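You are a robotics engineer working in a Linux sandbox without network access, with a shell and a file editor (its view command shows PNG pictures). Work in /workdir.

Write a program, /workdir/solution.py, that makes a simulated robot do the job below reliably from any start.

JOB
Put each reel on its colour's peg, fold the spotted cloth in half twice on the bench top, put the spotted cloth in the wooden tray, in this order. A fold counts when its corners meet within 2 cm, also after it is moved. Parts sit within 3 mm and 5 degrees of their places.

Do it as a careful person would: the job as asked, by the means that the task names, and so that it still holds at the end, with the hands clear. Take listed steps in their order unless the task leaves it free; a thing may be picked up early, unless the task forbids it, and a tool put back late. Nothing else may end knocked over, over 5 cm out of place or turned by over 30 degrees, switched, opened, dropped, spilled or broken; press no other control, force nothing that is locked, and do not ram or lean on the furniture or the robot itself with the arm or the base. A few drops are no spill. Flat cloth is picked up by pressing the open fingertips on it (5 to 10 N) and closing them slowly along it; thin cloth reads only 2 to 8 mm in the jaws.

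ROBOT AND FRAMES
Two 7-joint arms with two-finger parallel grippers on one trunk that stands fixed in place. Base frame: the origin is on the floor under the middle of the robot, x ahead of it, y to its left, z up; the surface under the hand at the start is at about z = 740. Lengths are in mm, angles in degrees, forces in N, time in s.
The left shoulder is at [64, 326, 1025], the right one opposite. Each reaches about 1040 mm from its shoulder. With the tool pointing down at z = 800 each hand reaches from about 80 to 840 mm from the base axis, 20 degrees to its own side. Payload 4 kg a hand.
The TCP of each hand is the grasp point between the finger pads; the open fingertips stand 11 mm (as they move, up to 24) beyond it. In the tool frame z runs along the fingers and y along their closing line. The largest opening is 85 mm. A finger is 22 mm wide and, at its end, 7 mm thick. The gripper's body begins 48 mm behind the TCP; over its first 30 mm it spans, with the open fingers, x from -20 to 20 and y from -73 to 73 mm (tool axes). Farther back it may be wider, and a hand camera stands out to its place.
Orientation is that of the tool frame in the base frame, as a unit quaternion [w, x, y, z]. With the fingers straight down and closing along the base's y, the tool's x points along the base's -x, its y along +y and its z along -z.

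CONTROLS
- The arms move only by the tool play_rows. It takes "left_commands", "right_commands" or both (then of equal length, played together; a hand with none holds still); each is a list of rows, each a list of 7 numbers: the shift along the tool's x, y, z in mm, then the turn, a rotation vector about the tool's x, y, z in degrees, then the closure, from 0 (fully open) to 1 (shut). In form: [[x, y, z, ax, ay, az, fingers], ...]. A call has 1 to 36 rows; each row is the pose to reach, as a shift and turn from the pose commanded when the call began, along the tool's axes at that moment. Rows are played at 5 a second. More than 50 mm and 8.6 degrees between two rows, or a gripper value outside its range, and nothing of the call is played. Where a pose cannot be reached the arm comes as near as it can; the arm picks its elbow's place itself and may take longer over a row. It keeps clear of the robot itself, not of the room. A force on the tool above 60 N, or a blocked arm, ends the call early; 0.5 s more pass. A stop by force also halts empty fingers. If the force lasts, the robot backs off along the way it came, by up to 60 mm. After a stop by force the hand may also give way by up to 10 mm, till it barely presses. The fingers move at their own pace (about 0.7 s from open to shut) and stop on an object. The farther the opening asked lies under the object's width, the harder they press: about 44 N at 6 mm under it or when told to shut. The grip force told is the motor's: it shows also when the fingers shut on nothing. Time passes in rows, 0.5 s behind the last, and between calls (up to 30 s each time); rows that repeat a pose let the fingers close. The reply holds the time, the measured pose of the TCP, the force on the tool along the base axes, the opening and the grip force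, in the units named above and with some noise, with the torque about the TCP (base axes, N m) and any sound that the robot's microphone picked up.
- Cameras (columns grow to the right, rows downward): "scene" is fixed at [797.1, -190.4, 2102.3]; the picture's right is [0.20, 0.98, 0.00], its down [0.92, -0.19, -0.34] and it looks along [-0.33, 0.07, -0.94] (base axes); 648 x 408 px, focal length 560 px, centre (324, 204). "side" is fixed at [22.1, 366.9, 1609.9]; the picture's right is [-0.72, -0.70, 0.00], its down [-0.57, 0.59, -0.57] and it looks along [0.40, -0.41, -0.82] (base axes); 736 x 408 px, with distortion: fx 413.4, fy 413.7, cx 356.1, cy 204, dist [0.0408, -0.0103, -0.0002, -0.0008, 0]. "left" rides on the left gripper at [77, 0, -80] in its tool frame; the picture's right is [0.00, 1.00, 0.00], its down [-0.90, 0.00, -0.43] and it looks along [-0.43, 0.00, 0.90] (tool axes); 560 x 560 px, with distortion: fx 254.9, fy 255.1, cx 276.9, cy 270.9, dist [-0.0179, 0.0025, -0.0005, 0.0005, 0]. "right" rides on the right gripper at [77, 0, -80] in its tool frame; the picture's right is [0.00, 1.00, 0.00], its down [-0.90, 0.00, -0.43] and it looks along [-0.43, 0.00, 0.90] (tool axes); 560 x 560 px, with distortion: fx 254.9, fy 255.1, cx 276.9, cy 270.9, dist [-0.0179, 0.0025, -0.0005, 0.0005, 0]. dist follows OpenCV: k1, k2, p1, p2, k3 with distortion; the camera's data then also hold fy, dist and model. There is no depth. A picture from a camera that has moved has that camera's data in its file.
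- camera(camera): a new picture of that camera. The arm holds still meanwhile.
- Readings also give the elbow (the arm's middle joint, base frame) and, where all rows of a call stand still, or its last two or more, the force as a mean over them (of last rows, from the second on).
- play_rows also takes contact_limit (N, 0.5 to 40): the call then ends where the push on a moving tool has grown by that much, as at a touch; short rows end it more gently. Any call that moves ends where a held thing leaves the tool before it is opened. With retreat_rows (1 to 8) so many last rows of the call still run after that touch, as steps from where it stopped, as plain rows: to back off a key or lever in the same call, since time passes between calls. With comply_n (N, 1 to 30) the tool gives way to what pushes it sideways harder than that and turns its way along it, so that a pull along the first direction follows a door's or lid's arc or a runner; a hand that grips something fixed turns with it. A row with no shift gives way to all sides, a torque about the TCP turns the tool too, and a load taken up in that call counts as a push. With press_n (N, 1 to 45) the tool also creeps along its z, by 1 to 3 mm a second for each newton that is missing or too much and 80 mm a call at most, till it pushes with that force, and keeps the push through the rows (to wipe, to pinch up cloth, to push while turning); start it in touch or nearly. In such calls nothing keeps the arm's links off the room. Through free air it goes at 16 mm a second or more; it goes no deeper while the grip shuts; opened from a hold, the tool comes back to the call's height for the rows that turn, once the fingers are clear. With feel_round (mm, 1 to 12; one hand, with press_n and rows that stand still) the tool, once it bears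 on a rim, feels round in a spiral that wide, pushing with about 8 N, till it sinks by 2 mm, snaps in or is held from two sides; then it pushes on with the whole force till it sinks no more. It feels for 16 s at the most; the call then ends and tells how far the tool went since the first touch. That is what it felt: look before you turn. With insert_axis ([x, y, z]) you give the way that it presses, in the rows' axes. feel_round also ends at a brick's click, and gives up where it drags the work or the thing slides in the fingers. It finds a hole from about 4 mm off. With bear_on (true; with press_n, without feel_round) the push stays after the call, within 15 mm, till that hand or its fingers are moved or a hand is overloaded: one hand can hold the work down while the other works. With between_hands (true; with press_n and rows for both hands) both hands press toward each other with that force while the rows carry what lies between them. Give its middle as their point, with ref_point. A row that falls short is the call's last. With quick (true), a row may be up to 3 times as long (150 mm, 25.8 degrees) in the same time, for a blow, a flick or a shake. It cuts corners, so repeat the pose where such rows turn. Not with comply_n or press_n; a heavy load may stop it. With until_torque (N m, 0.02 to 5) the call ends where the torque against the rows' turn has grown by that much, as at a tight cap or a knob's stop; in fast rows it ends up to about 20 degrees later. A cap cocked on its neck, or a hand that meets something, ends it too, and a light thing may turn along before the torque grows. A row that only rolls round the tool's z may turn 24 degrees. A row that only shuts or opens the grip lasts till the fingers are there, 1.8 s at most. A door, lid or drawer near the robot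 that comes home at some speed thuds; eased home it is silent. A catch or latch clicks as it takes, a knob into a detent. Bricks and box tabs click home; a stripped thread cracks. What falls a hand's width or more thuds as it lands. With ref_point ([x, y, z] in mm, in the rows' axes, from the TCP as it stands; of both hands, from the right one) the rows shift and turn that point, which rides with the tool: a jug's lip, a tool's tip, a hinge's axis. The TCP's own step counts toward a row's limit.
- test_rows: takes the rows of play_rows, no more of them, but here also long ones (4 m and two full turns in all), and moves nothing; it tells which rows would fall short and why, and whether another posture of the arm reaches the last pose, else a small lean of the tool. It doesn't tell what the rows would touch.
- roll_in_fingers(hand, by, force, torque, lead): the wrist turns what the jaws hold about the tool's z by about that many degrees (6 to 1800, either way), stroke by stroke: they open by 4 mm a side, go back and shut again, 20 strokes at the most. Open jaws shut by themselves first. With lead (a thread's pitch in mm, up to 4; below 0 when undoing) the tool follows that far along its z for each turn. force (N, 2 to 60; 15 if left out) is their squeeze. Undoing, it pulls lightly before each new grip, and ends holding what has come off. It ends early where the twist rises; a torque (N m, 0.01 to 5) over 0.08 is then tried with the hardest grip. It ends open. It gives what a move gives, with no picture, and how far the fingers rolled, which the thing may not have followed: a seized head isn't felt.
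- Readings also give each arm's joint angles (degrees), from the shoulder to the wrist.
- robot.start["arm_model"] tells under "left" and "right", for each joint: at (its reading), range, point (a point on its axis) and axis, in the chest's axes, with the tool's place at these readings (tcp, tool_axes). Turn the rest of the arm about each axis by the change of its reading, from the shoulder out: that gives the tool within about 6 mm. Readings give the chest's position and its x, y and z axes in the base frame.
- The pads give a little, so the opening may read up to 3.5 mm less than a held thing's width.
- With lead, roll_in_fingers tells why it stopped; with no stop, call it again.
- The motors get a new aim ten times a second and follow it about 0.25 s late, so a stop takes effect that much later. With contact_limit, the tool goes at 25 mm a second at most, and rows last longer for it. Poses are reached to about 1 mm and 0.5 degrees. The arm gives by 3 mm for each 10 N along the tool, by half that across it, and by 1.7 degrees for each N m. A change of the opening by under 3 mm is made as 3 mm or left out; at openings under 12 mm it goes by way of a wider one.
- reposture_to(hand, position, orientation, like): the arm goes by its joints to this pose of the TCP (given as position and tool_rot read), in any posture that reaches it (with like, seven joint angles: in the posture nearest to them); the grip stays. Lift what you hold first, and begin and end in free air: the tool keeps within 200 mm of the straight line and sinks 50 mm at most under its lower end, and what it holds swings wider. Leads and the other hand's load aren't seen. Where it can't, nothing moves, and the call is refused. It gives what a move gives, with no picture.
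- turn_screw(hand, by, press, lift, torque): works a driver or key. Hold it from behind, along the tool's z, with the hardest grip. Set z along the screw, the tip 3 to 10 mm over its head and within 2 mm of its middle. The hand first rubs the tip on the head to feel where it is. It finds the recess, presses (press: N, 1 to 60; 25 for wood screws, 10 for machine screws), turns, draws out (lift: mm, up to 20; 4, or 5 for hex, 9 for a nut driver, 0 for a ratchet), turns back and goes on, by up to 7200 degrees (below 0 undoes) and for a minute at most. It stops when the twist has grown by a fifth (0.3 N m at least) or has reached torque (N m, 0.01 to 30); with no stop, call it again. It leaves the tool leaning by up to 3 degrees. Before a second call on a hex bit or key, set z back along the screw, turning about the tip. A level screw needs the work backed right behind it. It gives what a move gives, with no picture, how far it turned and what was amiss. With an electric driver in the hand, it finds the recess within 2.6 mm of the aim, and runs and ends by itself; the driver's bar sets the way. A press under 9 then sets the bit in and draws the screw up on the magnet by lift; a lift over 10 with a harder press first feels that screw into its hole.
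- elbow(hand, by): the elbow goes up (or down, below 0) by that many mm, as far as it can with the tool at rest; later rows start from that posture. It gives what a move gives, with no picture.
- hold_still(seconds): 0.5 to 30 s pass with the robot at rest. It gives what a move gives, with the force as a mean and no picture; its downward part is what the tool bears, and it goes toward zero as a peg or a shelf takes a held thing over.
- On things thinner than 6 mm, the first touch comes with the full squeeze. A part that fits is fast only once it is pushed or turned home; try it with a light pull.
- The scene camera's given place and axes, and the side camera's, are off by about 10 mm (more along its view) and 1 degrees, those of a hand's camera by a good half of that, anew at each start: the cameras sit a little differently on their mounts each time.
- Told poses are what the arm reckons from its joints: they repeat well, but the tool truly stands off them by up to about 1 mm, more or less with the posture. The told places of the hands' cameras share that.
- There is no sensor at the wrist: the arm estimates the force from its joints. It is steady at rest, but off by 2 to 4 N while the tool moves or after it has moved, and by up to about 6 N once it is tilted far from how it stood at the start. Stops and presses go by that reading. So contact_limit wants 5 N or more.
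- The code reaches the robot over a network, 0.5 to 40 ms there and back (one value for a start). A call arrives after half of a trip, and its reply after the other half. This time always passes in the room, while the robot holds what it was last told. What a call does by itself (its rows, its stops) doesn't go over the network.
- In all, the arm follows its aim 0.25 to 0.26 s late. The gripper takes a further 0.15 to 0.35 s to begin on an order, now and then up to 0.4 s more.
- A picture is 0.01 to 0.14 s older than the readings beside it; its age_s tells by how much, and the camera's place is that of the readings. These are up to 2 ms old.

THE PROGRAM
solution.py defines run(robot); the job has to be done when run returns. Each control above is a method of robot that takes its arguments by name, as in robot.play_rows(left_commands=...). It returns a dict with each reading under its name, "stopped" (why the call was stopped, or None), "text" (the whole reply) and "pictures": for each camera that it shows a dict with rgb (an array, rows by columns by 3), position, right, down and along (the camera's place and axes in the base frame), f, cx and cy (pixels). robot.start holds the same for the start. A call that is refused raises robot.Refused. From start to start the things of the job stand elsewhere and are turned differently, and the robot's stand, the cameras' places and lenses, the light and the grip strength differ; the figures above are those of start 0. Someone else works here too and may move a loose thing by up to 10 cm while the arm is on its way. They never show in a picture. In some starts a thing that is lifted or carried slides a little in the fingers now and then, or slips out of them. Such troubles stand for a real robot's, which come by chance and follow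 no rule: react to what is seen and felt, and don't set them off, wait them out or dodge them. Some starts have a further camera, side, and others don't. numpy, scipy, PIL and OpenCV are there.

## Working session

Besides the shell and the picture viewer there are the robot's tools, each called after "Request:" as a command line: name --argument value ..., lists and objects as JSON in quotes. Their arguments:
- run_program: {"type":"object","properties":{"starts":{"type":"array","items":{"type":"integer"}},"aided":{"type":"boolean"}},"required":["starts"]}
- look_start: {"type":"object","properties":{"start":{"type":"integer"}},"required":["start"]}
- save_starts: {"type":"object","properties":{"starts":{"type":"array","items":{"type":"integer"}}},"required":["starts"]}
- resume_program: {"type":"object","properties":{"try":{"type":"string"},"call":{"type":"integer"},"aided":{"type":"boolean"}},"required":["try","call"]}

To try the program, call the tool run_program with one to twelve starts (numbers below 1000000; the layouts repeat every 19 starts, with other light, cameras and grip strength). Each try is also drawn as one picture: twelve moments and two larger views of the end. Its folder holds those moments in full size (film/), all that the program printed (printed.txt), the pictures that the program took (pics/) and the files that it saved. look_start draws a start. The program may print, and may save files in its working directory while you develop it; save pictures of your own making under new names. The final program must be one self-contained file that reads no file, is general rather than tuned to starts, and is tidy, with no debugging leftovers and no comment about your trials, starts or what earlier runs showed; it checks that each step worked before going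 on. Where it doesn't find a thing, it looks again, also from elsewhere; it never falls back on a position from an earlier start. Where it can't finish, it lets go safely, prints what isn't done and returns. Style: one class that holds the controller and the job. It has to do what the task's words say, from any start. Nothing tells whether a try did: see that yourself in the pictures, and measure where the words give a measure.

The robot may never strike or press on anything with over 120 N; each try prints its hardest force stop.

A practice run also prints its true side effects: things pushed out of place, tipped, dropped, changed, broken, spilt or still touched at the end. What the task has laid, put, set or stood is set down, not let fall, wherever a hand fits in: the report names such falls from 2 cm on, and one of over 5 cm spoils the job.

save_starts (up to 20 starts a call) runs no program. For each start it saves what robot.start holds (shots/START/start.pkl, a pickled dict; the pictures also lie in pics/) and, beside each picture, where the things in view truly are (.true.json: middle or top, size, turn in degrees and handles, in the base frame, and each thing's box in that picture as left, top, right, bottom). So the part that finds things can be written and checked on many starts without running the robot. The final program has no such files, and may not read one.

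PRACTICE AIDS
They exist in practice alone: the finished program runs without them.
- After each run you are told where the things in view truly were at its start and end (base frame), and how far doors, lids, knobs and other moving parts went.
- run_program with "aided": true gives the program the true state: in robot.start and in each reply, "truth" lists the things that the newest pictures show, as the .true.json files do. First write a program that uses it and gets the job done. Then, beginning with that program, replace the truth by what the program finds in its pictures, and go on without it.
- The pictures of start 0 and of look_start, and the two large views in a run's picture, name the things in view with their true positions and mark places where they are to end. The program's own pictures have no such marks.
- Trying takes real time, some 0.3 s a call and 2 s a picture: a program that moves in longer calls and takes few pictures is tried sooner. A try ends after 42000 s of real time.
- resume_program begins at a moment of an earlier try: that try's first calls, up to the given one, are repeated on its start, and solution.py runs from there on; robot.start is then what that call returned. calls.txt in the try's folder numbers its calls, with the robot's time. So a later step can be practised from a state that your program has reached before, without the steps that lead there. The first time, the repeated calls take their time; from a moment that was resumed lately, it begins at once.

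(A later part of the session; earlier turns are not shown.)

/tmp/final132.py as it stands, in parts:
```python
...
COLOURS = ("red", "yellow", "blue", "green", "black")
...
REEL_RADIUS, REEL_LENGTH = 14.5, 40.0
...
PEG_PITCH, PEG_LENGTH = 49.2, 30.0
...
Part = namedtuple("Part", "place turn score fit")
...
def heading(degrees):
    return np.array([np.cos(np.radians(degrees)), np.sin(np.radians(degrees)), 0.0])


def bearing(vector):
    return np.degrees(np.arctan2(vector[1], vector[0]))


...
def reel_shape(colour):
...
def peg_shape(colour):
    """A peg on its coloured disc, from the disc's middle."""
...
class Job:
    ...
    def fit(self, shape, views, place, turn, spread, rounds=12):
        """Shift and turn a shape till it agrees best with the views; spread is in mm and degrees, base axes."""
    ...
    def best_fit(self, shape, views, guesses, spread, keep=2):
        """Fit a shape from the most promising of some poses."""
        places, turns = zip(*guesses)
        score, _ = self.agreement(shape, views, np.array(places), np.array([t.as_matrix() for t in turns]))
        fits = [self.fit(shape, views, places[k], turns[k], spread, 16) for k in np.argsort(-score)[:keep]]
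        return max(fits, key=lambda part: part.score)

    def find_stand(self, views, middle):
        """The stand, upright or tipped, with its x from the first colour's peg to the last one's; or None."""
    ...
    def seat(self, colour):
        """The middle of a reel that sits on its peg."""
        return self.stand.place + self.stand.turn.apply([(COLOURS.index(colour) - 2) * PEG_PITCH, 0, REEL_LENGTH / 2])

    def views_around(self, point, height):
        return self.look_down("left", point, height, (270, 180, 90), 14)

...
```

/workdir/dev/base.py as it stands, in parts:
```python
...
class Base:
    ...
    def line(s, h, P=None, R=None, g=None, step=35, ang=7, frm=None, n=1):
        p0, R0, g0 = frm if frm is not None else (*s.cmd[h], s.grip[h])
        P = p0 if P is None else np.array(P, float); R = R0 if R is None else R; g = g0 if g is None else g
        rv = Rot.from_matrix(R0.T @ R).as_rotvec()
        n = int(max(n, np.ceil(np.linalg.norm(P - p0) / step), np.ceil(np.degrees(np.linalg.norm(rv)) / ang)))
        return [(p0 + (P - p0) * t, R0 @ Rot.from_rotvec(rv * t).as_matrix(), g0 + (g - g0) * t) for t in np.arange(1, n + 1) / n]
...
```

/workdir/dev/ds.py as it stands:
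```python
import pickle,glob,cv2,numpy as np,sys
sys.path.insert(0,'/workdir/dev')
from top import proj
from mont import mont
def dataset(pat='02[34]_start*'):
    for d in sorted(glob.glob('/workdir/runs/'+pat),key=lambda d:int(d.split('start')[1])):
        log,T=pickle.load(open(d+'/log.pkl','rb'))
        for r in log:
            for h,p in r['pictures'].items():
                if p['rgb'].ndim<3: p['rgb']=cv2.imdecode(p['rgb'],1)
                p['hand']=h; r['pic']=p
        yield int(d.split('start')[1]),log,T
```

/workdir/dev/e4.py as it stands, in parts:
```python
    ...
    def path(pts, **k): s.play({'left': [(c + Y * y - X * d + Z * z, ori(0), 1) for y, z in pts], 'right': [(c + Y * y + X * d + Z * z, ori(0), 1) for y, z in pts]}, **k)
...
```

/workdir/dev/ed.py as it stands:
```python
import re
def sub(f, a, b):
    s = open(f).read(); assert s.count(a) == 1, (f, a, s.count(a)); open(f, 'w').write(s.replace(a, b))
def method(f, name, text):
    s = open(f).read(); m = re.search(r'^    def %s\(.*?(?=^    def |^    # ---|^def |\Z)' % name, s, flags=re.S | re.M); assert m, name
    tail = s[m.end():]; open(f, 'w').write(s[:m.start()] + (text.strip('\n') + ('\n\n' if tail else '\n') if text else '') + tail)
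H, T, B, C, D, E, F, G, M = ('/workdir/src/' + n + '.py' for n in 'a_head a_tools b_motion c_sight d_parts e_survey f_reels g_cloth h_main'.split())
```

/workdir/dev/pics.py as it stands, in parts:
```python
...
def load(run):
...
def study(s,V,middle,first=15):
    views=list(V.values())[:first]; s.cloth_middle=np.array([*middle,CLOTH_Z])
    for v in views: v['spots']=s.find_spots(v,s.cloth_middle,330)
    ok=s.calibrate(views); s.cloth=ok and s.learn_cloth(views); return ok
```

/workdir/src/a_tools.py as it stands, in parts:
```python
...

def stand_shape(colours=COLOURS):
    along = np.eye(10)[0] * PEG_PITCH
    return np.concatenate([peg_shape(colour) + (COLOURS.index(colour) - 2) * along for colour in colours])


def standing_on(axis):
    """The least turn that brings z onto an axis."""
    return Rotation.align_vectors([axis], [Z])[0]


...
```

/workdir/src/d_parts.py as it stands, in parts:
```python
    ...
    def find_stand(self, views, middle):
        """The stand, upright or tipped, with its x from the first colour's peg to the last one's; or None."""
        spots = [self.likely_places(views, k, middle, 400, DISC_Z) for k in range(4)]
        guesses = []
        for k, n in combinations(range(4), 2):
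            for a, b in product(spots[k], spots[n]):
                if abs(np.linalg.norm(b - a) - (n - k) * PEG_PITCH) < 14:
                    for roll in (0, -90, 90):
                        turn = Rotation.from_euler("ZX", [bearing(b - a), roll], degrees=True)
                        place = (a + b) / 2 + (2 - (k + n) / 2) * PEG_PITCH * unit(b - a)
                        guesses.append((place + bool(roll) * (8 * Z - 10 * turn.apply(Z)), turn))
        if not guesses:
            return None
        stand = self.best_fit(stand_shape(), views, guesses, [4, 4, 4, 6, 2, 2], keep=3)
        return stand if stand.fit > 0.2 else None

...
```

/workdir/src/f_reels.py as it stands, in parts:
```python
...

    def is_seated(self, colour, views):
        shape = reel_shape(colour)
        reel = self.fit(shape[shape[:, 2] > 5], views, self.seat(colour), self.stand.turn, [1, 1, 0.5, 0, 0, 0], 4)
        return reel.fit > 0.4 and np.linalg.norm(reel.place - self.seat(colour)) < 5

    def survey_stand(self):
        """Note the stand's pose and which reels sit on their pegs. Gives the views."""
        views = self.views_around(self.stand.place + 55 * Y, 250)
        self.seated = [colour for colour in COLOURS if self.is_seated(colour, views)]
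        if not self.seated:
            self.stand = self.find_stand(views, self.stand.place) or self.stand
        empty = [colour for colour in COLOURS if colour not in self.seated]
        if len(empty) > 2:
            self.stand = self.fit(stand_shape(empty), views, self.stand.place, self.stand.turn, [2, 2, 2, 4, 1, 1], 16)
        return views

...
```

View /workdir/view/a.png

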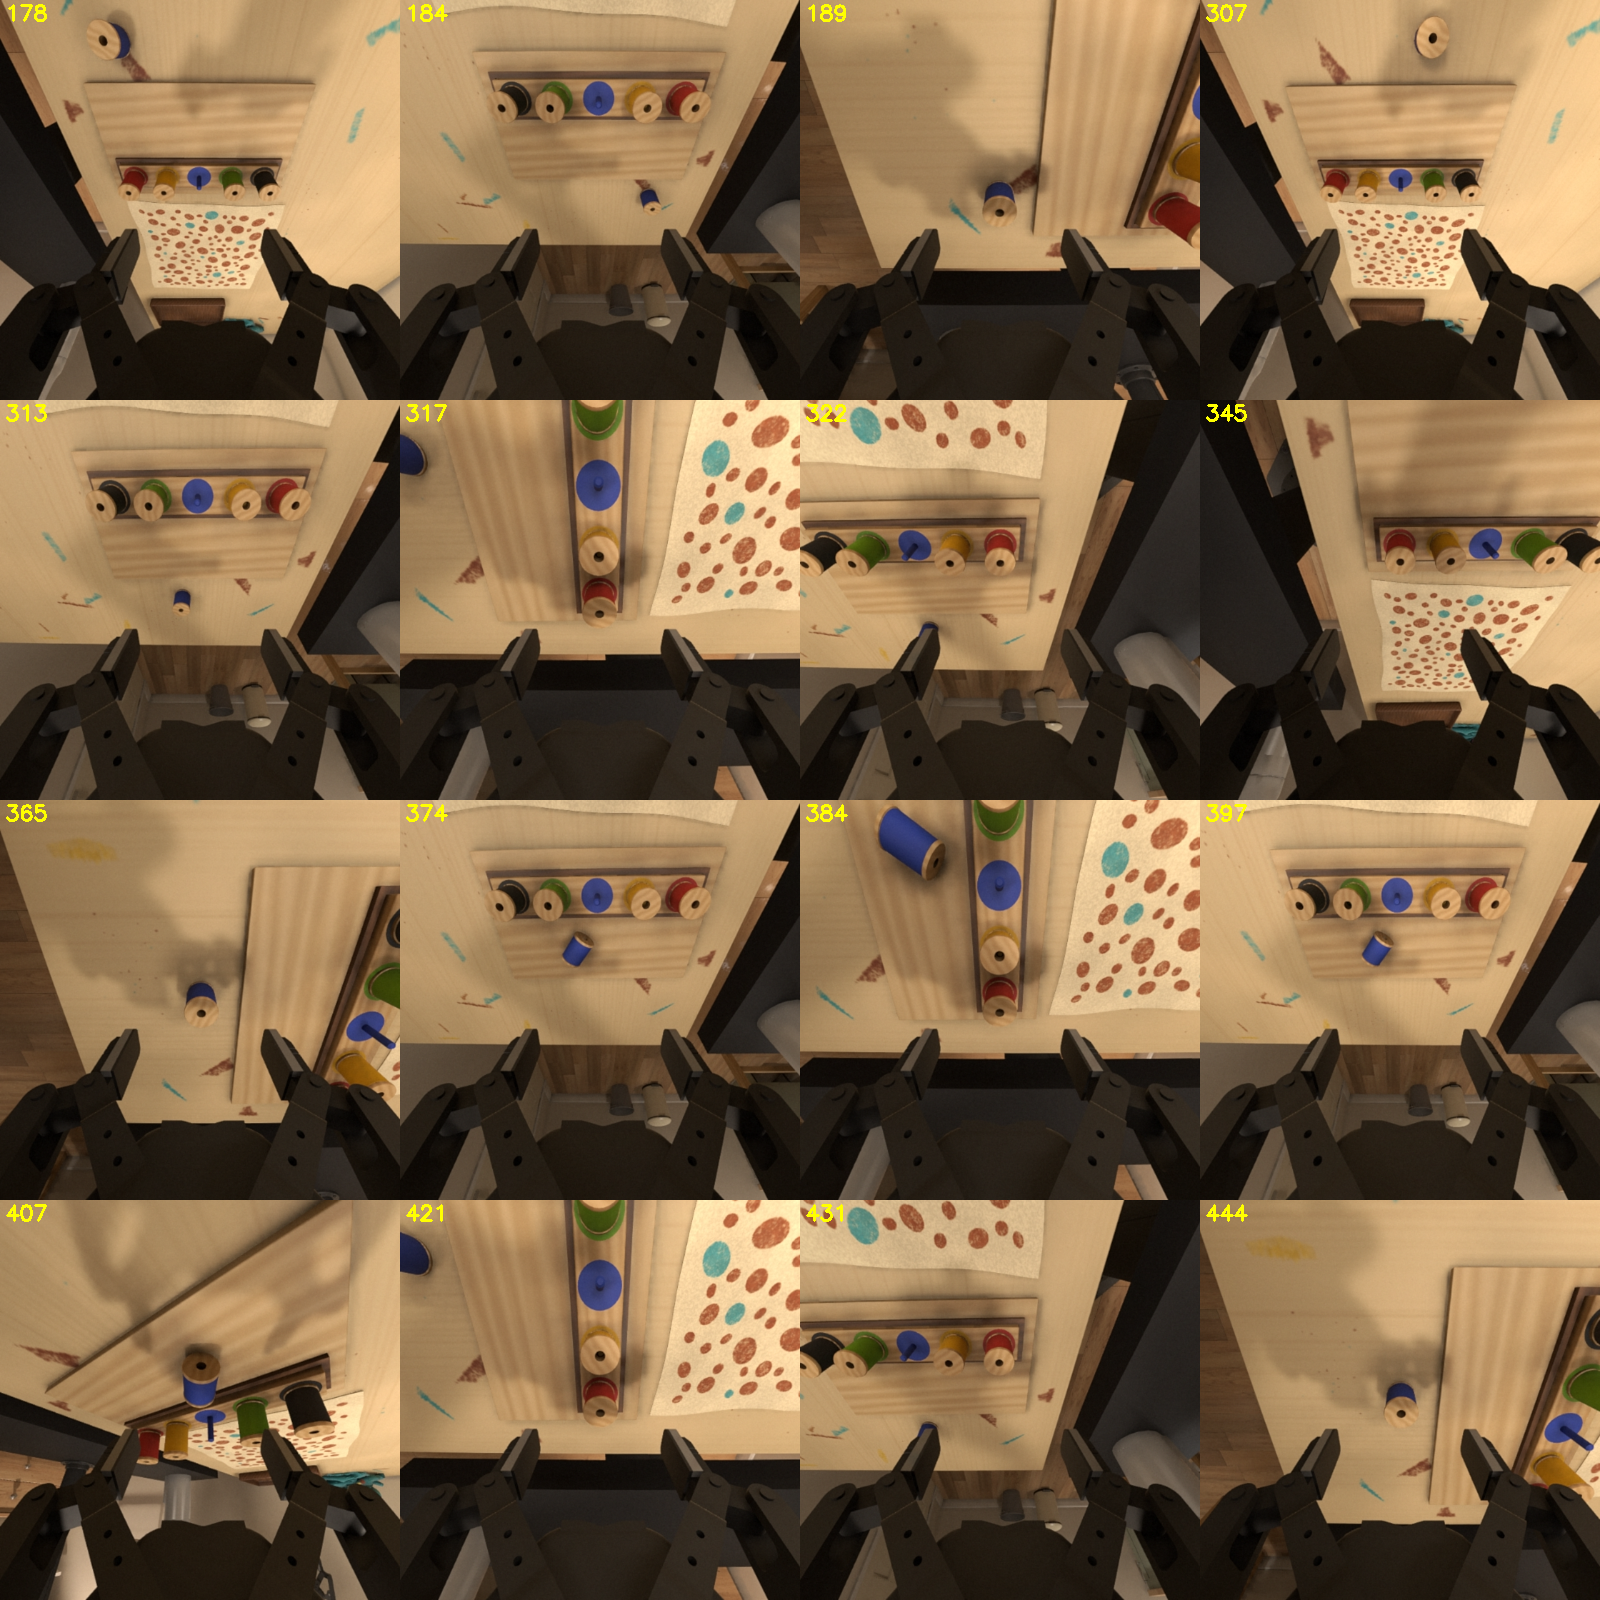

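```bash
cd /workdir && cat dev/pics.py dev/off.py; sed -n 1,75p src/c_sight.py
```

```text
from off import *
import json, os
CAM=np.array([[0,1,0],[-0.9026,0,-0.4305],[-0.4305,0,0.9026]])
def load(run):
    s=job(); V={}
    for f in sorted(glob.glob(f'/workdir/runs/{run}/pics/*.json')):
        n,h=os.path.basename(f)[:-5].split('_')[:2]
        if h not in HANDS or int(n)==0: continue
        v=json.load(open(f)); v={k:np.array(a) if isinstance(a,list) else a for k,a in v.items()}
        v['rgb']=cv2.imread(f[:-5]+'.png')[:,:,::-1].copy(); v['hand']=h
        R=np.array([v['right'],v['down'],v['along']]).T@CAM; tcp=v['position']-R@CAMERA_IN_TOOL
        v['tcp']=(tcp,R); v['valid']=s.clear_of_fingers(v,tcp,R,85); V[int(n)]=v
    return s,V
def study(s,V,middle,first=15):
    views=list(V.values())[:first]; s.cloth_middle=np.array([*middle,CLOTH_Z])
    for v in views: v['spots']=s.find_spots(v,s.cloth_middle,330)
    ok=s.calibrate(views); s.cloth=ok and s.learn_cloth(views); return ok
import sys,glob,time; sys.path.insert(0,'/workdir/dev')
from ds import *
exec(''.join(open(f).read() for f in sorted(glob.glob('/workdir/src/*.py'))))
np.set_printoptions(precision=1, suppress=True, linewidth=170)
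def job():
    s=Job.__new__(Job); s.mount={h:np.zeros(6) for h in HANDS}; return s
def view_of(r):
    v=dict(r['pic']); h=v['hand']; w,x,y,z=r['state'][h+'_tool_rot']
    v['tcp']=np.array(r['state'][h+'_position']); v['tool']=Rotation.from_quat([x,y,z,w]).as_matrix()
    v['valid']=job().clear_of_fingers(v,v['tcp'],v['tool'],r['state'][h+'_width']); return v
def logs(pat):
    for d in sorted(glob.glob('/workdir/runs/'+pat),key=lambda d:(d.split('/')[-1][:3],int(d.split('start')[1]))):
        try: L=pickle.load(open(d+'/log.pkl','rb'))
        except FileNotFoundError: continue
        s=job(); s.mount=L['mount']
        if L['cloth']: s.cloth=Cloth(*L['cloth']); s.cloth_middle=s.cloth.corners.mean(0)
        for v in L['log']:
            v['rgb']=cv2.imdecode(v['rgb'],1); v['valid']=s.clear_of_fingers(v,*v['tcp'],v['width'])
        yield int(d.split('start')[1]),s,L['log']
def draw(s,v,P,im=None,col=(255,0,0),r=1):
    im=v['rgb'][:,:,::-1].copy() if im is None else im
    for p in s.project(v,np.atleast_2d(P)): cv2.circle(im,tuple(p.round().astype(int).tolist()),r,col,-1)
    return im

    # ------------------------------------------------------------------ cameras

    def snap(self, hand):
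        view = dict(self.robot.camera(camera=hand)["pictures"][hand], hand=hand)
        view["valid"] = self.clear_of_fingers(view, *self.measured(hand), self.width(hand))
        return view

    def clear_of_fingers(self, view, tcp, axes, opening):
        hidden = np.zeros(view["rgb"].shape[:2], np.uint8)
        inner, tip = opening / 2 - 7, np.interp(opening, *FINGER_REACH) + 5
        edges = ((inner, tip), (inner + 22, tip), (95, -45), (inner - 2, -25))
        for side in (-1, 1):
            finger = np.array([[x, side * y, z] for x in (-17, 17) for y, z in edges])
            pixels = self.project(view, tcp + finger @ axes.T).round().astype(np.int32)
            cv2.fillConvexPoly(hidden, cv2.convexHull(pixels), 1)
        hidden[np.flatnonzero(hidden.any(1))[0] + 130:] = 1
        hidden[[0, 1]] = hidden[:, [0, 1, -2, -1]] = 1
        return hidden == 0

    def look_from(self, hand, target):
        self.go({hand: target}, settle=2)
        return self.snap(hand)

    def look_at(self, hand, point, height, yaw, pitch=-7.0):
        self.travel(hand, self.viewpoint(hand, point, height, yaw, pitch))
        return self.snap(hand)

    def look_down(self, hand, point, height, yaws, pitch=-7.0):
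        """Views of a point of the bench from several sides, the nearer end of them first."""
        if abs(self.here(hand)[3] - yaws[0]) > abs(self.here(hand)[3] - yaws[-1]):
            yaws = yaws[::-1]
        return [self.look_at(hand, point, height, yaw, pitch) for yaw in yaws]

    def lens(self, view):
        """The camera's place and axes, with the error of its mount taken out."""
        shift, turn = np.split(self.mount[view["hand"]], 2)
        axes = np.array([view["right"], view["down"], view["along"]])
        return view["position"] + shift @ axes, Rotation.from_rotvec(turn, degrees=True).as_matrix() @ axes

    def project(self, view, points):
        place, axes = self.lens(view)
        seen = (points - place) @ axes.T
        x, y = (np.clip(seen[..., i] / np.maximum(seen[..., 2], 1e-3), -2, 2) for i in range(2))
        k1, k2, p1, p2, _ = view["dist"]
        r2 = x * x + y * y
        bend = 1 + k1 * r2 + k2 * r2 * r2
        return np.stack([view["cx"] + view["f"] * (x * bend + 2 * p1 * x * y + p2 * (r2 + 2 * x * x)),
                         view["cy"] + view["fy"] * (y * bend + 2 * p2 * x * y + p1 * (r2 + 2 * y * y))], axis=-1)

    def rays(self, view, pixels):
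        matrix = np.array([[view["f"], 0, view["cx"]], [0, view["fy"], view["cy"]], [0, 0, 1]])
        ideal = cv2.undistortPoints(np.array(pixels, float).reshape(-1, 1, 2), matrix, np.array(view["dist"]))[:, 0]
        return unit(np.c_[ideal, np.ones(len(ideal))] @ self.lens(view)[1])

    def on_level(self, view, pixels, z):
        place, rays = self.lens(view)[0], self.rays(view, pixels)
        return place + rays * ((z - place[2]) / rays[:, 2:])

    def colours_at(self, view, points):
        """The colours seen at a grid of points, and which of them are in view and clear of the fingers."""
        u, v = np.moveaxis(self.project(view, points).astype(np.float32), -1, 0)
        rgb = cv2.remap(view["rgb"].astype(np.float32), u, v, cv2.INTER_LINEAR, borderMode=cv2.BORDER_REPLICATE)
        return rgb, cv2.remap(view["valid"].astype(np.uint8), u, v, cv2.INTER_NEAREST) > 0

    def plan(self, view, middle, half, z):
        """The view as seen from straight above, a pixel a millimetre: its points, colours and valid pixels."""
        x, y = np.mgrid[-half:half, -half:half]
        points = np.stack([x + middle[0], y + middle[1], np.full(x.shape, z)], axis=-1)
        return points, *self.colours_at(view, points)

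    def calibrate(self, views):
        """Find how the hand cameras sit on their mounts, from the cloth's spots seen from several sides."""
        known = max((v["spots"] for v in views), key=len)
        tracks = []
```

```bash
cd /workdir && ls runs/132_start220 runs/132_start220/film | head -30; cat dev/packets2.py | head -20
```

```text
runs/132_start220:
calls.txt
film
film.png
pics
printed.txt
solution.py

runs/132_start220/film:
00_0s.png
01_38s.png
02_65s.png
03_105s.png
04_137s.png
05_196s.png
06_245s.png
07_337s.png
08_420s.png
09_581s.png
10_685s.png
11_783s.png
import sys; sys.path.insert(0,'/workdir/dev')
from pics import *
ims=[]
for run in sorted(glob.glob(f'/workdir/runs/{sys.argv[1]}_*')):
    s,V=load(os.path.basename(run)); best=None
    for v in [v for v in V.values() if v['hand']=='right'][-2:]:
        sp=s.find_spots(v,np.array([*v['position'][:2],750]),260,750)
        if best is None or len(sp)>len(best[1]): best=v,sp
    v,sp=best
    if not len(sp): continue
    c=np.array([*sp[:,:2].mean(0),750])+[-5,15,0]
    g=np.arange(-160,160,1.0); P=np.stack(np.meshgrid(g,-g),-1); P=np.dstack([P,np.zeros(P.shape[:2])])+c
    px=s.project(v,P.reshape(-1,3)).reshape(*P.shape[:2],2).astype(np.float32)
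    im=cv2.remap(v['rgb'],px[...,0],px[...,1],cv2.INTER_LINEAR)[:,:,::-1].copy()
    im=np.clip(im*(215/np.percentile(im,95)),0,255).astype(np.uint8)
    cv2.line(im,(300,5),(300,25),(255,0,0),2); cv2.putText(im,os.path.basename(run)[9:],(3,312),0,0.6,(255,0,0),2); ims.append(im)
while len(ims)%4: ims.append(ims[0]*0)
cv2.imwrite('/workdir/view/a.png',np.vstack([np.hstack(ims[i:i+4]) for i in range(0,len(ims),4)]))
```

```bash
cd /workdir && cat > /tmp/e1.py <<'EOF'
import sys; sys.path.insert(0,'/workdir/dev')
from ed import *
sub(T, '''def stand_shape(colours=COLOURS):
    along = np.eye(10)[0] * PEG_PITCH
    return np.concatenate([peg_shape(colour) + (COLOURS.index(colour) - 2) * along for colour in colours])
''', '''def seated_shape(colour):
    """The upper part of a reel on its peg, from the disc's middle."""
    shape = reel_shape(colour)
    return shape[shape[:, 2] > 5] + np.eye(10)[2] * REEL_LENGTH / 2


def stand_shape(seated=()):
    """The row of pegs, some of them with their reels."""
    parts = [(seated_shape if colour in seated else peg_shape)(colour) for colour in COLOURS]
    return np.concatenate([part + (k - 2) * PEG_PITCH * np.eye(10)[0] for k, part in enumerate(parts)])
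''')
EOF
cp -r src /tmp/src132; python3 /tmp/e1.py
cat > dev/t_stand2.py <<'EOF'
import sys; sys.path.insert(0,'/workdir/dev')
from pics import *
from multiprocessing import Pool
TR={209:((501,-94),(338,160),(534,159)),210:((568,-244),(388,9),(584,10)),211:((536,-180),(387,60),(583,59)),212:((462,-204),(286,60),(483,60)),
213:((420,-163),(286,71),(483,78)),214:((450,-199),(286,60),(483,60)),215:((511,-200),(336,61),(533,61)),216:((489,-204),(334,110),(531,109)),
217:((524,-117),(337,161),(534,161)),218:((543,-103),(387,159),(583,159)),219:((441,-107),(293,109),(489,108)),220:((455,-145),(340,107),(535,110))}
def one(n):
    s,V=load(f'132_start{n}'); mid,a,b=TR[n]; study(s,V,mid); a,b=np.array([*a,763.3]),np.array([*b,763.3]); c=(a+b)/2
    L=[(k,v) for k,v in V.items() if v['hand']=='left']; out=[f'== {n} yaw {bearing(b-a):.1f}']
    for i in range(len(L)-2):
        vs=[v for _,v in L[i:i+3]]
        if all(abs(v['position'][2]-990)<3 for v in vs) and len({round(bearing(v['right'])/90)%4 for v in vs})==3 and abs(vs[1]['position'][1]-c[1]-55)<25:
            s.stand=Part(c,Rotation.from_euler('z',bearing(b-a),degrees=True),0,0)
            tests=[s.fit(seated_shape(k)+0,vs,s.seat(k)-20*Z,s.stand.turn,[1,1,.5,0,0,0],4) for k in COLOURS]
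            seated=[k for k,t in zip(COLOURS,tests) if t.fit>0.4]
            t0=time.time(); r=s.fit(stand_shape(seated),vs,c+[4,-4,0],Rotation.identity(),[3,3,2,3,1,1.5],16)
            out.append(f"{L[i][0]} {len(seated)} {[round(t.fit,2) for t in tests]} d {r.place-c} rot {r.turn.as_euler('ZYX',degrees=True)} fit {r.fit:.2f} {time.time()-t0:.1f}s")
    return '\n'.join(out)
with Pool(6) as p: print('\n'.join(p.map(one,TR)).replace('np.float64',''))
EOF
OMP_NUM_THREADS=1 python3 dev/t_stand2.py
```

```text
== 209 yaw -0.3
74 0 [(0.15), (0.11), (0.06), (0.05), (0.05)] d [-1.1  0.1 -0.9] rot [-0.   0.2  0.2] fit 0.80 1.5s
85 0 [(0.15), (0.11), (0.06), (0.06), (0.05)] d [-1.   0.4 -1. ] rot [-0.1  0.3  0.5] fit 0.80 1.9s
177 4 [(0.76), (0.74), (0.07), (0.76), (0.8)] d [ 0.2 -0.5 -1.5] rot [-0.1  0.2 -0.3] fit 0.74 0.9s
203 5 [(0.76), (0.71), (0.69), (0.76), (0.79)] d [ 0.1 -1.2 -1.4] rot [ 0.1 -0.1 -1.6] fit 0.70 1.0s
== 210 yaw 0.3
73 0 [(0.14), (0.12), (0.05), (0.04), (0.03)] d [-1.   1.  -0.4] rot [ 0.3  0.3 -0. ] fit 0.77 1.7s
84 0 [(0.14), (0.12), (0.06), (0.05), (0.04)] d [-1.1  1.  -0.1] rot [ 0.2  0.3 -0.2] fit 0.77 1.3s
193 3 [(0.14), (0.61), (0.61), (0.04), (0.67)] d [ 0.4  0.4 -0.9] rot [ 0.5  0.1 -0.1] fit 0.66 1.2s
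233 4 [(0.67), (0.64), (0.61), (0.04), (0.68)] d [ 0.2  0.2 -1.2] rot [ 0.6  0.2 -0.2] fit 0.65 1.1s
258 5 [(0.66), (0.63), (0.62), (0.68), (0.68)] d [ 0.3  0.7 -1.1] rot [0.6 0.2 0.5] fit 0.62 1.1s
== 211 yaw -0.3
74 0 [(0.14), (0.12), (0.07), (0.04), (0.03)] d [ 0.1  0.3 -0.3] rot [-0.1 -0.1  0.6] fit 0.80 1.4s
85 0 [(0.14), (0.12), (0.07), (0.04), (0.03)] d [ 0.1  0.2 -0.7] rot [-0.1  0.  -0. ] fit 0.79 1.8s
157 3 [(0.69), (0.69), (0.06), (0.72), (0.03)] d [-0.1 -0.  -0.9] rot [-0.   0.1  0.2] fit 0.70 1.0s
199 5 [(0.7), (0.67), (0.65), (0.72), (0.73)] d [ 0.6 -1.6 -0.9] rot [-0.1  0.  -2.1] fit 0.65 1.0s
== 212 yaw 0.0
79 0 [(0.14), (0.11), (0.06), (0.05), (0.07)] d [ 0.8 -0.6 -0.2] rot [ 0.  -0.4  0.6] fit 0.78 1.1s
90 0 [(0.13), (0.11), (0.06), (0.05), (0.08)] d [ 0.9 -0.7 -0.5] rot [ 0.  -0.3  1. ] fit 0.79 0.8s
199 4 [(0.7), (0.69), (0.06), (0.72), (0.74)] d [-0.2 -1.9 -0.8] rot [ 0.1 -0.1 -0.7] fit 0.69 0.8s
234 5 [(0.7), (0.67), (0.64), (0.7), (0.72)] d [ 0.5  0.7 -1.2] rot [0.1 0.  1.9] fit 0.66 0.5s
== 213 yaw 2.0
79 0 [(0.22), (0.17), (0.04), (0.04), (-0.04)] d [  1.5 -20.5   1.9] rot [ 1.2  0.4 -9.5] fit 0.75 1.0s
107 0 [(0.2), (0.14), (0.06), (0.13), (-0.06)] d [  2.1 -22.    1.6] rot [  1.3   1.  -10.7] fit 0.75 1.9s
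126 0 [(0.21), (0.17), (0.13), (0.1), (0.08)] d [  1.2 -11.    1.6] rot [ 1.9  0.2 -8.3] fit 0.76 1.3s
145 0 [(0.17), (0.15), (0.1), (0.06), (0.09)] d [ 0.3 -1.5 -1.1] rot [ 2.1  0.1 -0.5] fit 0.75 1.4s
155 0 [(0.14), (0.12), (0.07), (0.06), (0.08)] d [ 0.4 -1.4 -1.2] rot [ 2.1  0.1 -0.9] fit 0.74 1.6s
244 3 [(0.64), (0.1), (0.08), (0.66), (0.67)] d [ 1.2 -1.8 -1.6] rot [ 2.3  0.2 -0.8] fit 0.67 1.5s
287 5 [(0.63), (0.62), (0.57), (0.64), (0.66)] d [ 1.6 -1.9 -1.8] rot [ 2.2  0.3 -1.6] fit 0.59 0.7s
== 214 yaw 0.0
79 0 [(0.1), (0.1), (0.07), (0.05), (0.06)] d [ 1.4  0.  -1.4] rot [-0.1 -0.3  0.6] fit 0.79 1.1s
90 0 [(0.12), (0.11), (0.07), (0.05), (0.06)] d [ 1.3 -0.1 -0.9] rot [-0.1 -0.4  0.6] fit 0.79 0.4s
181 3 [(0.75), (0.76), (0.07), (0.05), (0.76)] d [ 2.4 -0.3 -1.3] rot [-0.3 -0.1 -0.7] fit 0.74 1.2s
222 5 [(0.77), (0.75), (0.7), (0.76), (0.78)] d [ 1.5 -1.3 -1.3] rot [-0.2 -0.3 -1.5] fit 0.70 1.0s
== 215 yaw 0.0
73 0 [(0.14), (0.1), (0.06), (0.04), (0.06)] d [-0.4 -0.8 -0.6] rot [-0.  -0.   0.4] fit 0.80 1.5s
84 0 [(0.14), (0.1), (0.06), (0.04), (0.07)] d [-0.4 -0.9 -0.5] rot [-0.1  0.   1. ] fit 0.80 1.5s
182 4 [(0.76), (0.74), (0.7), (0.03), (0.78)] d [-1.3 -0.3 -0.6] rot [-0.2 -0.1 -0.7] fit 0.73 0.9s
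211 5 [(0.75), (0.73), (0.7), (0.74), (0.75)] d [-0.6  0.6 -0.7] rot [-0.2 -0.1  0.4] fit 0.70 0.9s
== 216 yaw -0.3
73 0 [(0.14), (0.12), (0.06), (0.06), (0.17)] d [ 2.9 -0.3 -0.6] rot [-0.1  0.1 -0.4] fit 0.81 1.3s
84 0 [(0.15), (0.12), (0.06), (0.05), (0.17)] d [ 2.9 -0.3 -0.7] rot [-0.1  0.3 -0.2] fit 0.81 1.4s
201 3 [(0.14), (0.78), (0.72), (0.05), (0.79)] d [ 1.8 -1.  -1.2] rot [-0.1  0.   0.3] fit 0.75 0.4s
245 5 [(0.81), (0.77), (0.73), (0.77), (0.77)] d [ 0.1 -1.1 -1.5] rot [-0.2  0.3 -0.3] fit 0.72 0.5s
== 217 yaw 0.0
74 0 [(0.13), (0.12), (0.07), (0.06), (-0.01)] d [-0.1 -0.7 -0.8] rot [ 0.2 -0.4  0.1] fit 0.80 0.9s
85 0 [(0.14), (0.12), (0.06), (0.05), (0.04)] d [ 0.2 -0.7 -0.7] rot [ 0.1 -0.4 -0. ] fit 0.80 0.7s
179 3 [(0.83), (0.11), (0.07), (0.77), (0.73)] d [ 0.3 -0.7 -1. ] rot [ 0.  -0.  -0.4] fit 0.76 1.6s
220 5 [(0.81), (0.78), (0.72), (0.76), (0.73)] d [ 0.8 -0.7 -1. ] rot [ 0.2 -0.1 -0.9] fit 0.73 1.2s
== 218 yaw 0.0
73 0 [(0.13), (0.1), (0.05), (0.06), (0.09)] d [-0.1  0.4 -0.7] rot [-0.1  0.1  1.3] fit 0.79 1.1s
84 0 [(0.13), (0.1), (0.06), (0.06), (0.05)] d [-0.2  0.3 -0.7] rot [0.  0.1 0.7] fit 0.80 1.0s
143 2 [(0.13), (0.75), (0.05), (0.05), (0.76)] d [-0.1  0.1 -0.7] rot [ 0.1 -0.1  0.3] fit 0.76 0.9s
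204 5 [(0.79), (0.74), (0.69), (0.75), (0.74)] d [-0.2 -0.5 -0.7] rot [ 0.1 -0.2  0. ] fit 0.71 0.5s
== 219 yaw -0.3
74 0 [(-0.15), (-0.24), (-0.19), (-0.17), (-0.19)] d [-7.7 20.   4.2] rot [1.1 1.2 3.4] fit 0.19 0.4s
102 0 [(-0.1), (-0.23), (-0.19), (-0.16), (-0.22)] d [-5.7 25.2  5. ] rot [  1.4   1.  -25. ] fit 0.22 0.5s
124 0 [(0.17), (0.12), (0.06), (0.05), (0.05)] d [-3.9 -1.1  3.9] rot [ 1.3  0.1 -0.3] fit 0.81 0.4s
144 0 [(0.14), (0.12), (0.07), (0.06), (0.07)] d [-1.2 -1.3 -1.6] rot [-0.5  0.3 -0.3] fit 0.79 0.4s
154 0 [(0.14), (0.12), (0.07), (0.06), (0.08)] d [-1.4 -1.2 -1.4] rot [-0.5  0.3  0.1] fit 0.79 0.4s
241 4 [(0.11), (0.7), (0.7), (0.76), (0.76)] d [ 0.3 -0.9 -2.2] rot [-0.3  0.2  0.1] fit 0.70 0.3s
266 5 [(0.7), (0.68), (0.68), (0.74), (0.77)] d [ 0.4 -3.  -2.3] rot [-0.2  0.1 -2.2] fit 0.69 0.3s
== 220 yaw 0.9
73 0 [(0.15), (0.11), (0.07), (0.04), (0.02)] d [-2.9  1.4 -0.5] rot [0.2 0.3 0.4] fit 0.77 0.4s
84 0 [(0.14), (0.11), (0.07), (0.05), (0.04)] d [-2.7  1.3 -1. ] rot [0.1 0.5 0.2] fit 0.77 0.4s
178 4 [(0.7), (0.69), (0.07), (0.71), (0.67)] d [-1.9  1.  -1.1] rot [ 0.4  0.2 -0.8] fit 0.69 0.3s
307 4 [(0.71), (0.7), (0.08), (0.7), (0.68)] d [ 0.7 -1.6 -1.3] rot [ 1.1  0.  -1.3] fit 0.69 0.3s
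331 4 [(0.7), (0.7), (0.08), (0.71), (0.7)] d [ 0.7 -1.6 -1.5] rot [ 1.1  0.1 -1.1] fit 0.69 0.3s
355 4 [(0.69), (0.7), (0.07), (0.71), (0.7)] d [ 0.8 -1.5 -1.4] rot [ 1.1  0.1 -1.3] fit 0.69 0.3s
374 4 [(0.69), (0.69), (0.07), (0.71), (0.71)] d [ 0.6 -1.4 -1.4] rot [ 1.1  0.1 -1.1] fit 0.69 0.3s
397 4 [(0.68), (0.68), (0.08), (0.7), (0.7)] d [ 0.8 -1.5 -1.4] rot [ 1.1  0.1 -1.1] fit 0.68 0.3s
434 4 [(0.69), (0.69), (0.07), (0.72), (0.7)] d [ 0.7 -1.5 -1.5] rot [ 1.1  0.1 -1.3] fit 0.69 0.3s
502 5 [(0.69), (0.68), (0.65), (0.7), (0.68)] d [-0.1 -2.6 -1.7] rot [ 1.   0.1 -2.9] fit 0.64 0.3s
```

```bash
cd /workdir && cat > /tmp/e2.py <<'EOF'
import sys; sys.path.insert(0,'/workdir/dev')
from ed import *
s=open(T).read(); a=s.index('def seated_shape'); b=s.index('def standing_on')
open(T,'w').write(s[:a]+'''def reel_top(colour):
    """The part of a seated reel that its neighbours don't hide."""
    shape = reel_shape(colour)
    return shape[shape[:, 2] > 5]


def stand_shape(seated):
    """The row of pegs, some of them with their reels, from the middle of the middle disc."""
    along, up = np.eye(10)[[0, 2]]
    parts = [reel_top(colour) + up * REEL_LENGTH / 2 if colour in seated else peg_shape(colour) for colour in COLOURS]
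    return np.concatenate([part + (k - 2) * PEG_PITCH * along for k, part in enumerate(parts)])


'''+s[b:])
sub(D,'self.best_fit(stand_shape(), views','self.best_fit(stand_shape(self.seated), views')
method(F,'is_seated','''
    def is_seated(self, colour, views):
        reel = self.fit(reel_top(colour), views, self.seat(colour), self.stand.turn, [1, 1, 0.5, 0, 0, 0], 4)
        return reel.fit > 0.4 and np.linalg.norm(reel.place - self.seat(colour)) < 5

    def refit_stand(self, views, stand):
        """A stand that bears reels is known to be level."""
        spread = [3, 3, 0, 0, 0, 1] if self.seated else [2, 2, 2, 4, 1, 1]
        return self.fit(stand_shape(self.seated), views, stand.place, stand.turn, spread, 16)
''')
method(F,'survey_stand','''
    def survey_stand(self):
        """Note the stand's pose and which reels sit on their pegs. Gives the views."""
        views = self.views_around(self.stand.place + 55 * Y, 250)
        guesses = filter(None, (self.stand, self.find_stand(views, self.stand.place)))
        self.stand = max((self.refit_stand(views, guess) for guess in guesses), key=lambda stand: stand.score)
        self.seated = [colour for colour in COLOURS if self.is_seated(colour, views)]
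        return views
''')
EOF
python3 /tmp/e2.py
cat > dev/t_stand3.py <<'EOF'
import sys; sys.path.insert(0,'/workdir/dev')
from pics import *
from multiprocessing import Pool
exec(open('/workdir/dev/t_stand2.py').read().split('def one')[0].split('import Pool')[1])
def one(n):
    s,V=load(f'132_start{n}'); mid,a,b=TR[n]; study(s,V,mid); a,b=np.array([*a,763.3]),np.array([*b,763.3]); c=(a+b)/2
    L=[(k,v) for k,v in V.items() if v['hand']=='left']; out=[f'== {n} yaw {bearing(b-a):.1f}']; rng=np.random.default_rng(n); seen=set()
    for i in range(len(L)-2):
        vs=[v for _,v in L[i:i+3]]
        if all(abs(v['position'][2]-990)<3 for v in vs) and len({round(bearing(v['right'])/90)%4 for v in vs})==3 and abs(vs[1]['position'][1]-c[1]-55)<25:
            true=Part(c,Rotation.from_euler('z',bearing(b-a),degrees=True),0,0); s.stand=true
            seated=[k for k in COLOURS if s.is_seated(k,vs)]; s.views_around=lambda *a: vs
            if len(seated) in seen and n not in (213,219): continue
            seen.add(len(seated)); line=f'{L[i][0]} {len(seated)}'
            for off,belief in (([3,-3,0],seated),(80*heading(rng.uniform(0,360)),seated),([2,2,0],seated[1:] if len(seated)%2 else seated+[k for k in COLOURS if k not in seated][:1])):
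                s.stand=Part(c+off,Rotation.identity(),0,0); s.seated=list(belief); t0=time.time(); s.survey_stand(); r=s.stand
                line+=f" | {s.seated==seated} {r.place-c} {r.turn.as_euler('ZYX',degrees=True)} {r.fit:.2f}"
            out.append(line.replace('  ',' '))
    return '\n'.join(out)
with Pool(6) as p: print('\n'.join(p.map(one,TR)).replace('np.float64',''))
EOF
OMP_NUM_THREADS=1 python3 dev/t_stand3.py
```

```text
== 209 yaw -0.3
74 0 | True [-1.1 0.1 -0.9] [-0.  0.2 0.2] 0.80 | True [-1.1 0.2 -0.9] [-0.  0.2 0.3] 0.80 | True [-0.9 0.4 -1.2] [-0.2 0.2 -3.2] 0.62
177 4 | True [ 0.2 -0.5 -1.5] [-0.1 0.3 -0.3] 0.74 | True [ 0.2 -0.5 -1.5] [-0.1 0.2 -0.3] 0.74 | True [ 0.2 -1.1 -1.5] [-0.1 0.2 -1.2] 0.58
203 5 | True [ 0.1 -0.9 -1.3] [ 0.2 -0.1 -1.3] 0.70 | True [ 0.1 -1.1 -1.3] [ 0.1 -0.1 -1.5] 0.70 | True [-0.1 -0.7 -1.3] [-0.  0.1 -1. ] 0.65
== 210 yaw 0.3
73 0 | True [-1.  1. -0.4] [0.3 0.3 0.1] 0.77 | True [-1.  1. -0.4] [0.3 0.3 0.1] 0.77 | True [-1.  1. -0.5] [ 0.4 0.2 -1.5] 0.60
193 3 | True [ 0.4 0.5 -0.9] [ 0.5 0.1 -0.1] 0.66 | True [ 0.4 0.4 -0.9] [ 0.5 0.2 -0.1] 0.66 | True [ 0.3 0.4 -0.7] [ 0.4 0.2 -0.6] 0.59
233 4 | True [ 0.2 0.1 -1.2] [ 0.6 0.2 -0.3] 0.65 | True [ 0.2 0.2 -1.2] [ 0.6 0.2 -0.2] 0.65 | True [ 0.2 1.8 -1.2] [0.6 0.2 2.1] 0.49
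258 5 | True [ 0.3 0.6 -1.1] [0.6 0.3 0.4] 0.62 | True [ 0.3 0.7 -1.1] [0.6 0.3 0.4] 0.62 | True [ 0.4 0. -1.2] [ 0.6 0.2 -0.5] 0.58
== 211 yaw -0.3
74 0 | True [ 0.1 0.3 -0.3] [-0.1 -0.1 0.5] 0.80 | True [ 0.1 0.3 -0.3] [-0.1 -0.1 0.5] 0.80 | True [ 0.1 0.4 -0.3] [-0.1 -0.2 -0.7] 0.61
157 3 | True [-0.1 0. -0.9] [-0.  0.1 0.3] 0.70 | True [-0.1 0. -0.9] [-0.  0.1 0.3] 0.70 | True [-0.2 0. -0.8] [-0.  0.2 0.3] 0.67
199 5 | True [ 0.6 -1.5 -0.9] [-0.1 0. -2. ] 0.65 | True [ 0.5 -1.7 -0.9] [-0.1 0. -2.1] 0.65 | True [ 0.5 -0.4 -0.8] [-0.2 0.2 -0.3] 0.63
== 212 yaw 0.0
79 0 | True [ 0.8 -0.6 -0.2] [ 0. -0.4 0.7] 0.78 | True [ 0.8 -0.6 -0.2] [ 0. -0.4 0.6] 0.78 | True [ 1. -0.4 -0.4] [-0.3 -0.6 -2.7] 0.61
199 4 | True [-0.1 -1.8 -0.8] [ 0.1 -0.1 -0.7] 0.69 | True [-0.1 -1.8 -0.8] [ 0.1 -0. -0.6] 0.69 | True [-0.1 -1.6 -0.8] [ 0.1 -0.1 -0.4] 0.54
234 5 | True [ 0.5 0.9 -1.2] [0.1 0. 2.2] 0.66 | True [ 0.5 0.9 -1.2] [0.1 0. 2.2] 0.66 | True [ 0.5 -0.7 -1.2] [ 0.1 0.2 -0. ] 0.62
== 213 yaw 2.0
79 0 | True [ 1.6 -20.4  2.5] [ 1.3  0.1 -12. ] 0.76 | True [ 1.6 -20.4  2.5] [ 1.3  0.1 -12. ] 0.76 | True [ 1.7 -20.5  2.5] [ 1.3  0.2 -12.1] 0.60
107 0 | True [ 1.9 -21.8  2.1] [ 1.5 0.1 -8.8] 0.76 | True [ 1.9 -21.8  2.1] [ 1.5 0.1 -8.8] 0.76 | True [ 1.9 -22.  2. ] [ 1.6 0.1 -8.6] 0.60
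126 0 | True [ 1.3 -11.  1.6] [ 1.9 0.2 -8.3] 0.76 | True [ 1.3 -11.  1.6] [ 1.9 0.2 -8.4] 0.76 | True [ 1.4 -11.1  1.6] [ 2.  0.5 -9.9] 0.60
145 0 | True [ 0.4 -1.5 -1. ] [ 2.1 0.1 -0.5] 0.75 | True [ 0.4 -1.5 -1. ] [ 2.1 0.1 -0.8] 0.75 | True [ 0.4 -1.7 -1.2] [ 2.3 0.2 -2.5] 0.59
155 0 | True [ 0.4 -1.4 -1.2] [ 2.2 0.1 -1. ] 0.74 | True [ 0.4 -1.4 -1.2] [ 2.2 0.1 -1. ] 0.74 | True [ 0.4 -1.5 -1.3] [ 2.2 0.3 -1.5] 0.58
244 3 | True [ 1.2 -1.8 -1.6] [ 2.3 0.2 -0.8] 0.67 | True [ 1.2 -1.8 -1.6] [ 2.3 0.2 -0.8] 0.67 | True [ 1.1 -1.9 -1.4] [ 2.1 0.5 -1.5] 0.66
287 5 | True [ 1.6 -1.7 -1.8] [ 2.3 0.3 -1.5] 0.59 | True [ 1.6 -1.8 -1.9] [ 2.2 0.2 -1.5] 0.59 | True [ 1.6 -1.1 -1.8] [ 2.2 0.4 -0.6] 0.56
== 214 yaw 0.0
79 0 | True [ 1.4 0. -1.4] [-0.1 -0.3 0.6] 0.79 | True [ 1.4 0. -1.4] [-0.1 -0.3 0.7] 0.79 | True [ 1.2 0.2 -0.9] [-0.2 -0.3 -0.7] 0.61
181 3 | True [ 2.4 -0.3 -1.4] [-0.3 -0.1 -0.7] 0.74 | True [ 2.4 -0.3 -1.3] [-0.3 -0.1 -0.7] 0.74 | True [ 2.4 -0.3 -1.3] [-0.3 0. -0.7] 0.70
222 5 | True [ 1.5 -1.2 -1.2] [-0.2 -0.3 -1.5] 0.70 | True [ 1.5 -1.3 -1.2] [-0.2 -0.3 -1.6] 0.70 | True [ 1.5 -0.6 -1.2] [-0.1 -0.3 -0.5] 0.65
== 215 yaw 0.0
73 0 | True [-0.4 -0.8 -0.6] [-0. -0.  0.4] 0.80 | True [-0.4 -0.8 -0.6] [-0. -0.  0.4] 0.80 | True [-0.6 -0.5 0.1] [-0.3 0.2 -1.2] 0.61
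182 4 | True [-1.3 -0.3 -0.6] [-0.2 -0.1 -0.6] 0.73 | True [-1.3 -0.3 -0.6] [-0.2 -0.1 -0.6] 0.73 | True [-1.3 0.6 -0.7] [-0.2 -0.1 0.6] 0.56
211 5 | True [-0.6 0.5 -0.7] [-0.2 -0.1 0.3] 0.70 | True [-0.7 0.5 -0.7] [-0.2 -0.  0.3] 0.70 | True [-0.7 -0.1 -0.6] [-0.2 0.1 -0.6] 0.66
== 216 yaw -0.3
73 0 | True [ 3. -0.3 -0.6] [-0.1 0.1 -0.4] 0.81 | True [ 2.9 -0.3 -0.6] [-0.1 0.1 -0.4] 0.81 | True [ 3.1 -0.1 -0.8] [-0.3 -0.2 -2.5] 0.63
201 3 | True [ 1.8 -1. -1.2] [-0.1 0.  0.3] 0.75 | True [ 1.8 -1. -1.2] [-0.1 0.  0.3] 0.75 | True [ 1.8 -1.2 -1.1] [-0.3 0.3 -0.2] 0.67
245 5 | True [ 0.1 -1. -1.4] [-0.2 0.2 -0.3] 0.72 | True [ 0.2 -1. -1.5] [-0.2 0.3 -0.2] 0.72 | True [ 0.3 -0.7 -1.6] [-0.1 0.2 0.4] 0.68
== 217 yaw 0.0
74 0 | True [-0.1 -0.7 -0.9] [ 0.2 -0.4 0.1] 0.80 | True [-0.1 -0.7 -0.8] [ 0.2 -0.4 0.1] 0.80 | True [-0.1 -0.4 -1.1] [-0.1 -0.8 -2.7] 0.62
179 3 | True [ 0.3 -0.7 -1. ] [ 0. -0. -0.4] 0.76 | True [ 0.3 -0.7 -1. ] [ 0. -0. -0.4] 0.76 | True [ 0.2 -0.5 -0.7] [ 0.  0.2 -0.1] 0.73
220 5 | True [ 0.8 -0.8 -1. ] [ 0.2 -0.1 -1.1] 0.73 | True [ 0.8 -0.7 -1. ] [ 0.2 -0.1 -1. ] 0.73 | True [ 0.7 -0.6 -1.1] [ 0.2 -0. -0.8] 0.68
== 218 yaw 0.0
73 0 | True [-0.1 0.4 -0.4] [-0.1 -0.1 1.1] 0.79 | True [-0.1 0.4 -0.5] [-0.1 -0.1 1.1] 0.79 | True [-0.1 0.6 -0. ] [-0.3 -0.4 -3. ] 0.61
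143 2 | True [-0.1 0.1 -0.7] [ 0.1 -0.1 0.3] 0.76 | True [-0.1 0.1 -0.7] [ 0.1 -0.1 0.3] 0.76 | True [-0.1 -0.2 -0.7] [ 0.1 -0.1 -0.1] 0.59
204 5 | True [-0.3 -0.5 -0.8] [ 0.1 -0.2 -0. ] 0.71 | True [-0.2 -0.3 -0.8] [ 0.1 -0.2 0.2] 0.71 | True [-0.4 -0.2 -0.7] [0. 0. 0.4] 0.66
== 219 yaw -0.3
74 0 | True [-7.9 28.9 10.8] [ 1.6  0.3 -22.9] 0.25 | True [-6.1 16.2 3.7] [ 1.4  0.3 -90.4] 0.63 | True [-6.9 18.  0. ] [2.7 0. 0. ] 0.13
102 0 | True [-5.7 16.3 3.6] [ 1.4  0.6 -89.8] 0.63 | True [-5.7 16.3 3.6] [ 1.4  0.6 -89.8] 0.63 | True [-6.2 18.1 0. ] [2.7 0. 0. ] 0.13
124 0 | True [-3.9 -1.2 3.8] [ 1.4 0.1 -0.3] 0.81 | True [-4. -1.2 3.8] [ 1.4 0.1 -0.2] 0.81 | True [-3.6 -1.3 3.6] [ 1.3 0.3 -1.2] 0.61
144 0 | True [-1.2 -1.3 -1.6] [-0.5 0.3 -0.3] 0.79 | True [-1.2 -1.3 -1.6] [-0.5 0.3 -0.3] 0.79 | True [-1.2 -1.1 -1.4] [-0.6 0.5 -0.6] 0.62
154 0 | True [-1.4 -1.2 -1.4] [-0.5 0.3 0.1] 0.79 | True [-1.4 -1.2 -1.4] [-0.5 0.3 0.1] 0.79 | True [-1.3 -1. -1.6] [-0.6 0.3 -2.6] 0.61
241 4 | True [ 0.3 -0.8 -2.2] [-0.3 0.2 0.2] 0.70 | True [ 0.3 -0.9 -2.2] [-0.3 0.2 0.2] 0.70 | True [ 0.4 -3.2 -2.4] [-0.3 -0.2 -3.3] 0.54
266 5 | True [ 0.4 -3. -2.3] [-0.2 0.1 -2.3] 0.69 | True [ 0.4 -3. -2.3] [-0.2 0.1 -2.3] 0.69 | True [ 0.4 -1.4 -2.2] [-0.2 0.3 -0. ] 0.64
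== 220 yaw 0.9
73 0 | True [-2.9 1.4 -0.5] [0.2 0.3 0.5] 0.77 | True [-2.9 1.4 -0.6] [0.2 0.3 0.4] 0.77 | True [-2.7 1.3 -0.8] [ 0.2 0.6 -1.7] 0.60
178 4 | True [-1.8 1. -1.1] [ 0.4 0.2 -0.7] 0.69 | True [-1.9 1. -1.1] [ 0.4 0.2 -0.7] 0.69 | True [-1.8 1.4 -1.1] [ 0.4 0.1 -0.1] 0.54
502 5 | True [-0.1 -2.7 -1.7] [ 1.  0.1 -3. ] 0.64 | True [-0.1 -2.7 -1.7] [ 1.  0.1 -2.9] 0.64 | True [-0.3 -1.1 -1.6] [ 1.  0.2 -0.7] 0.60
```

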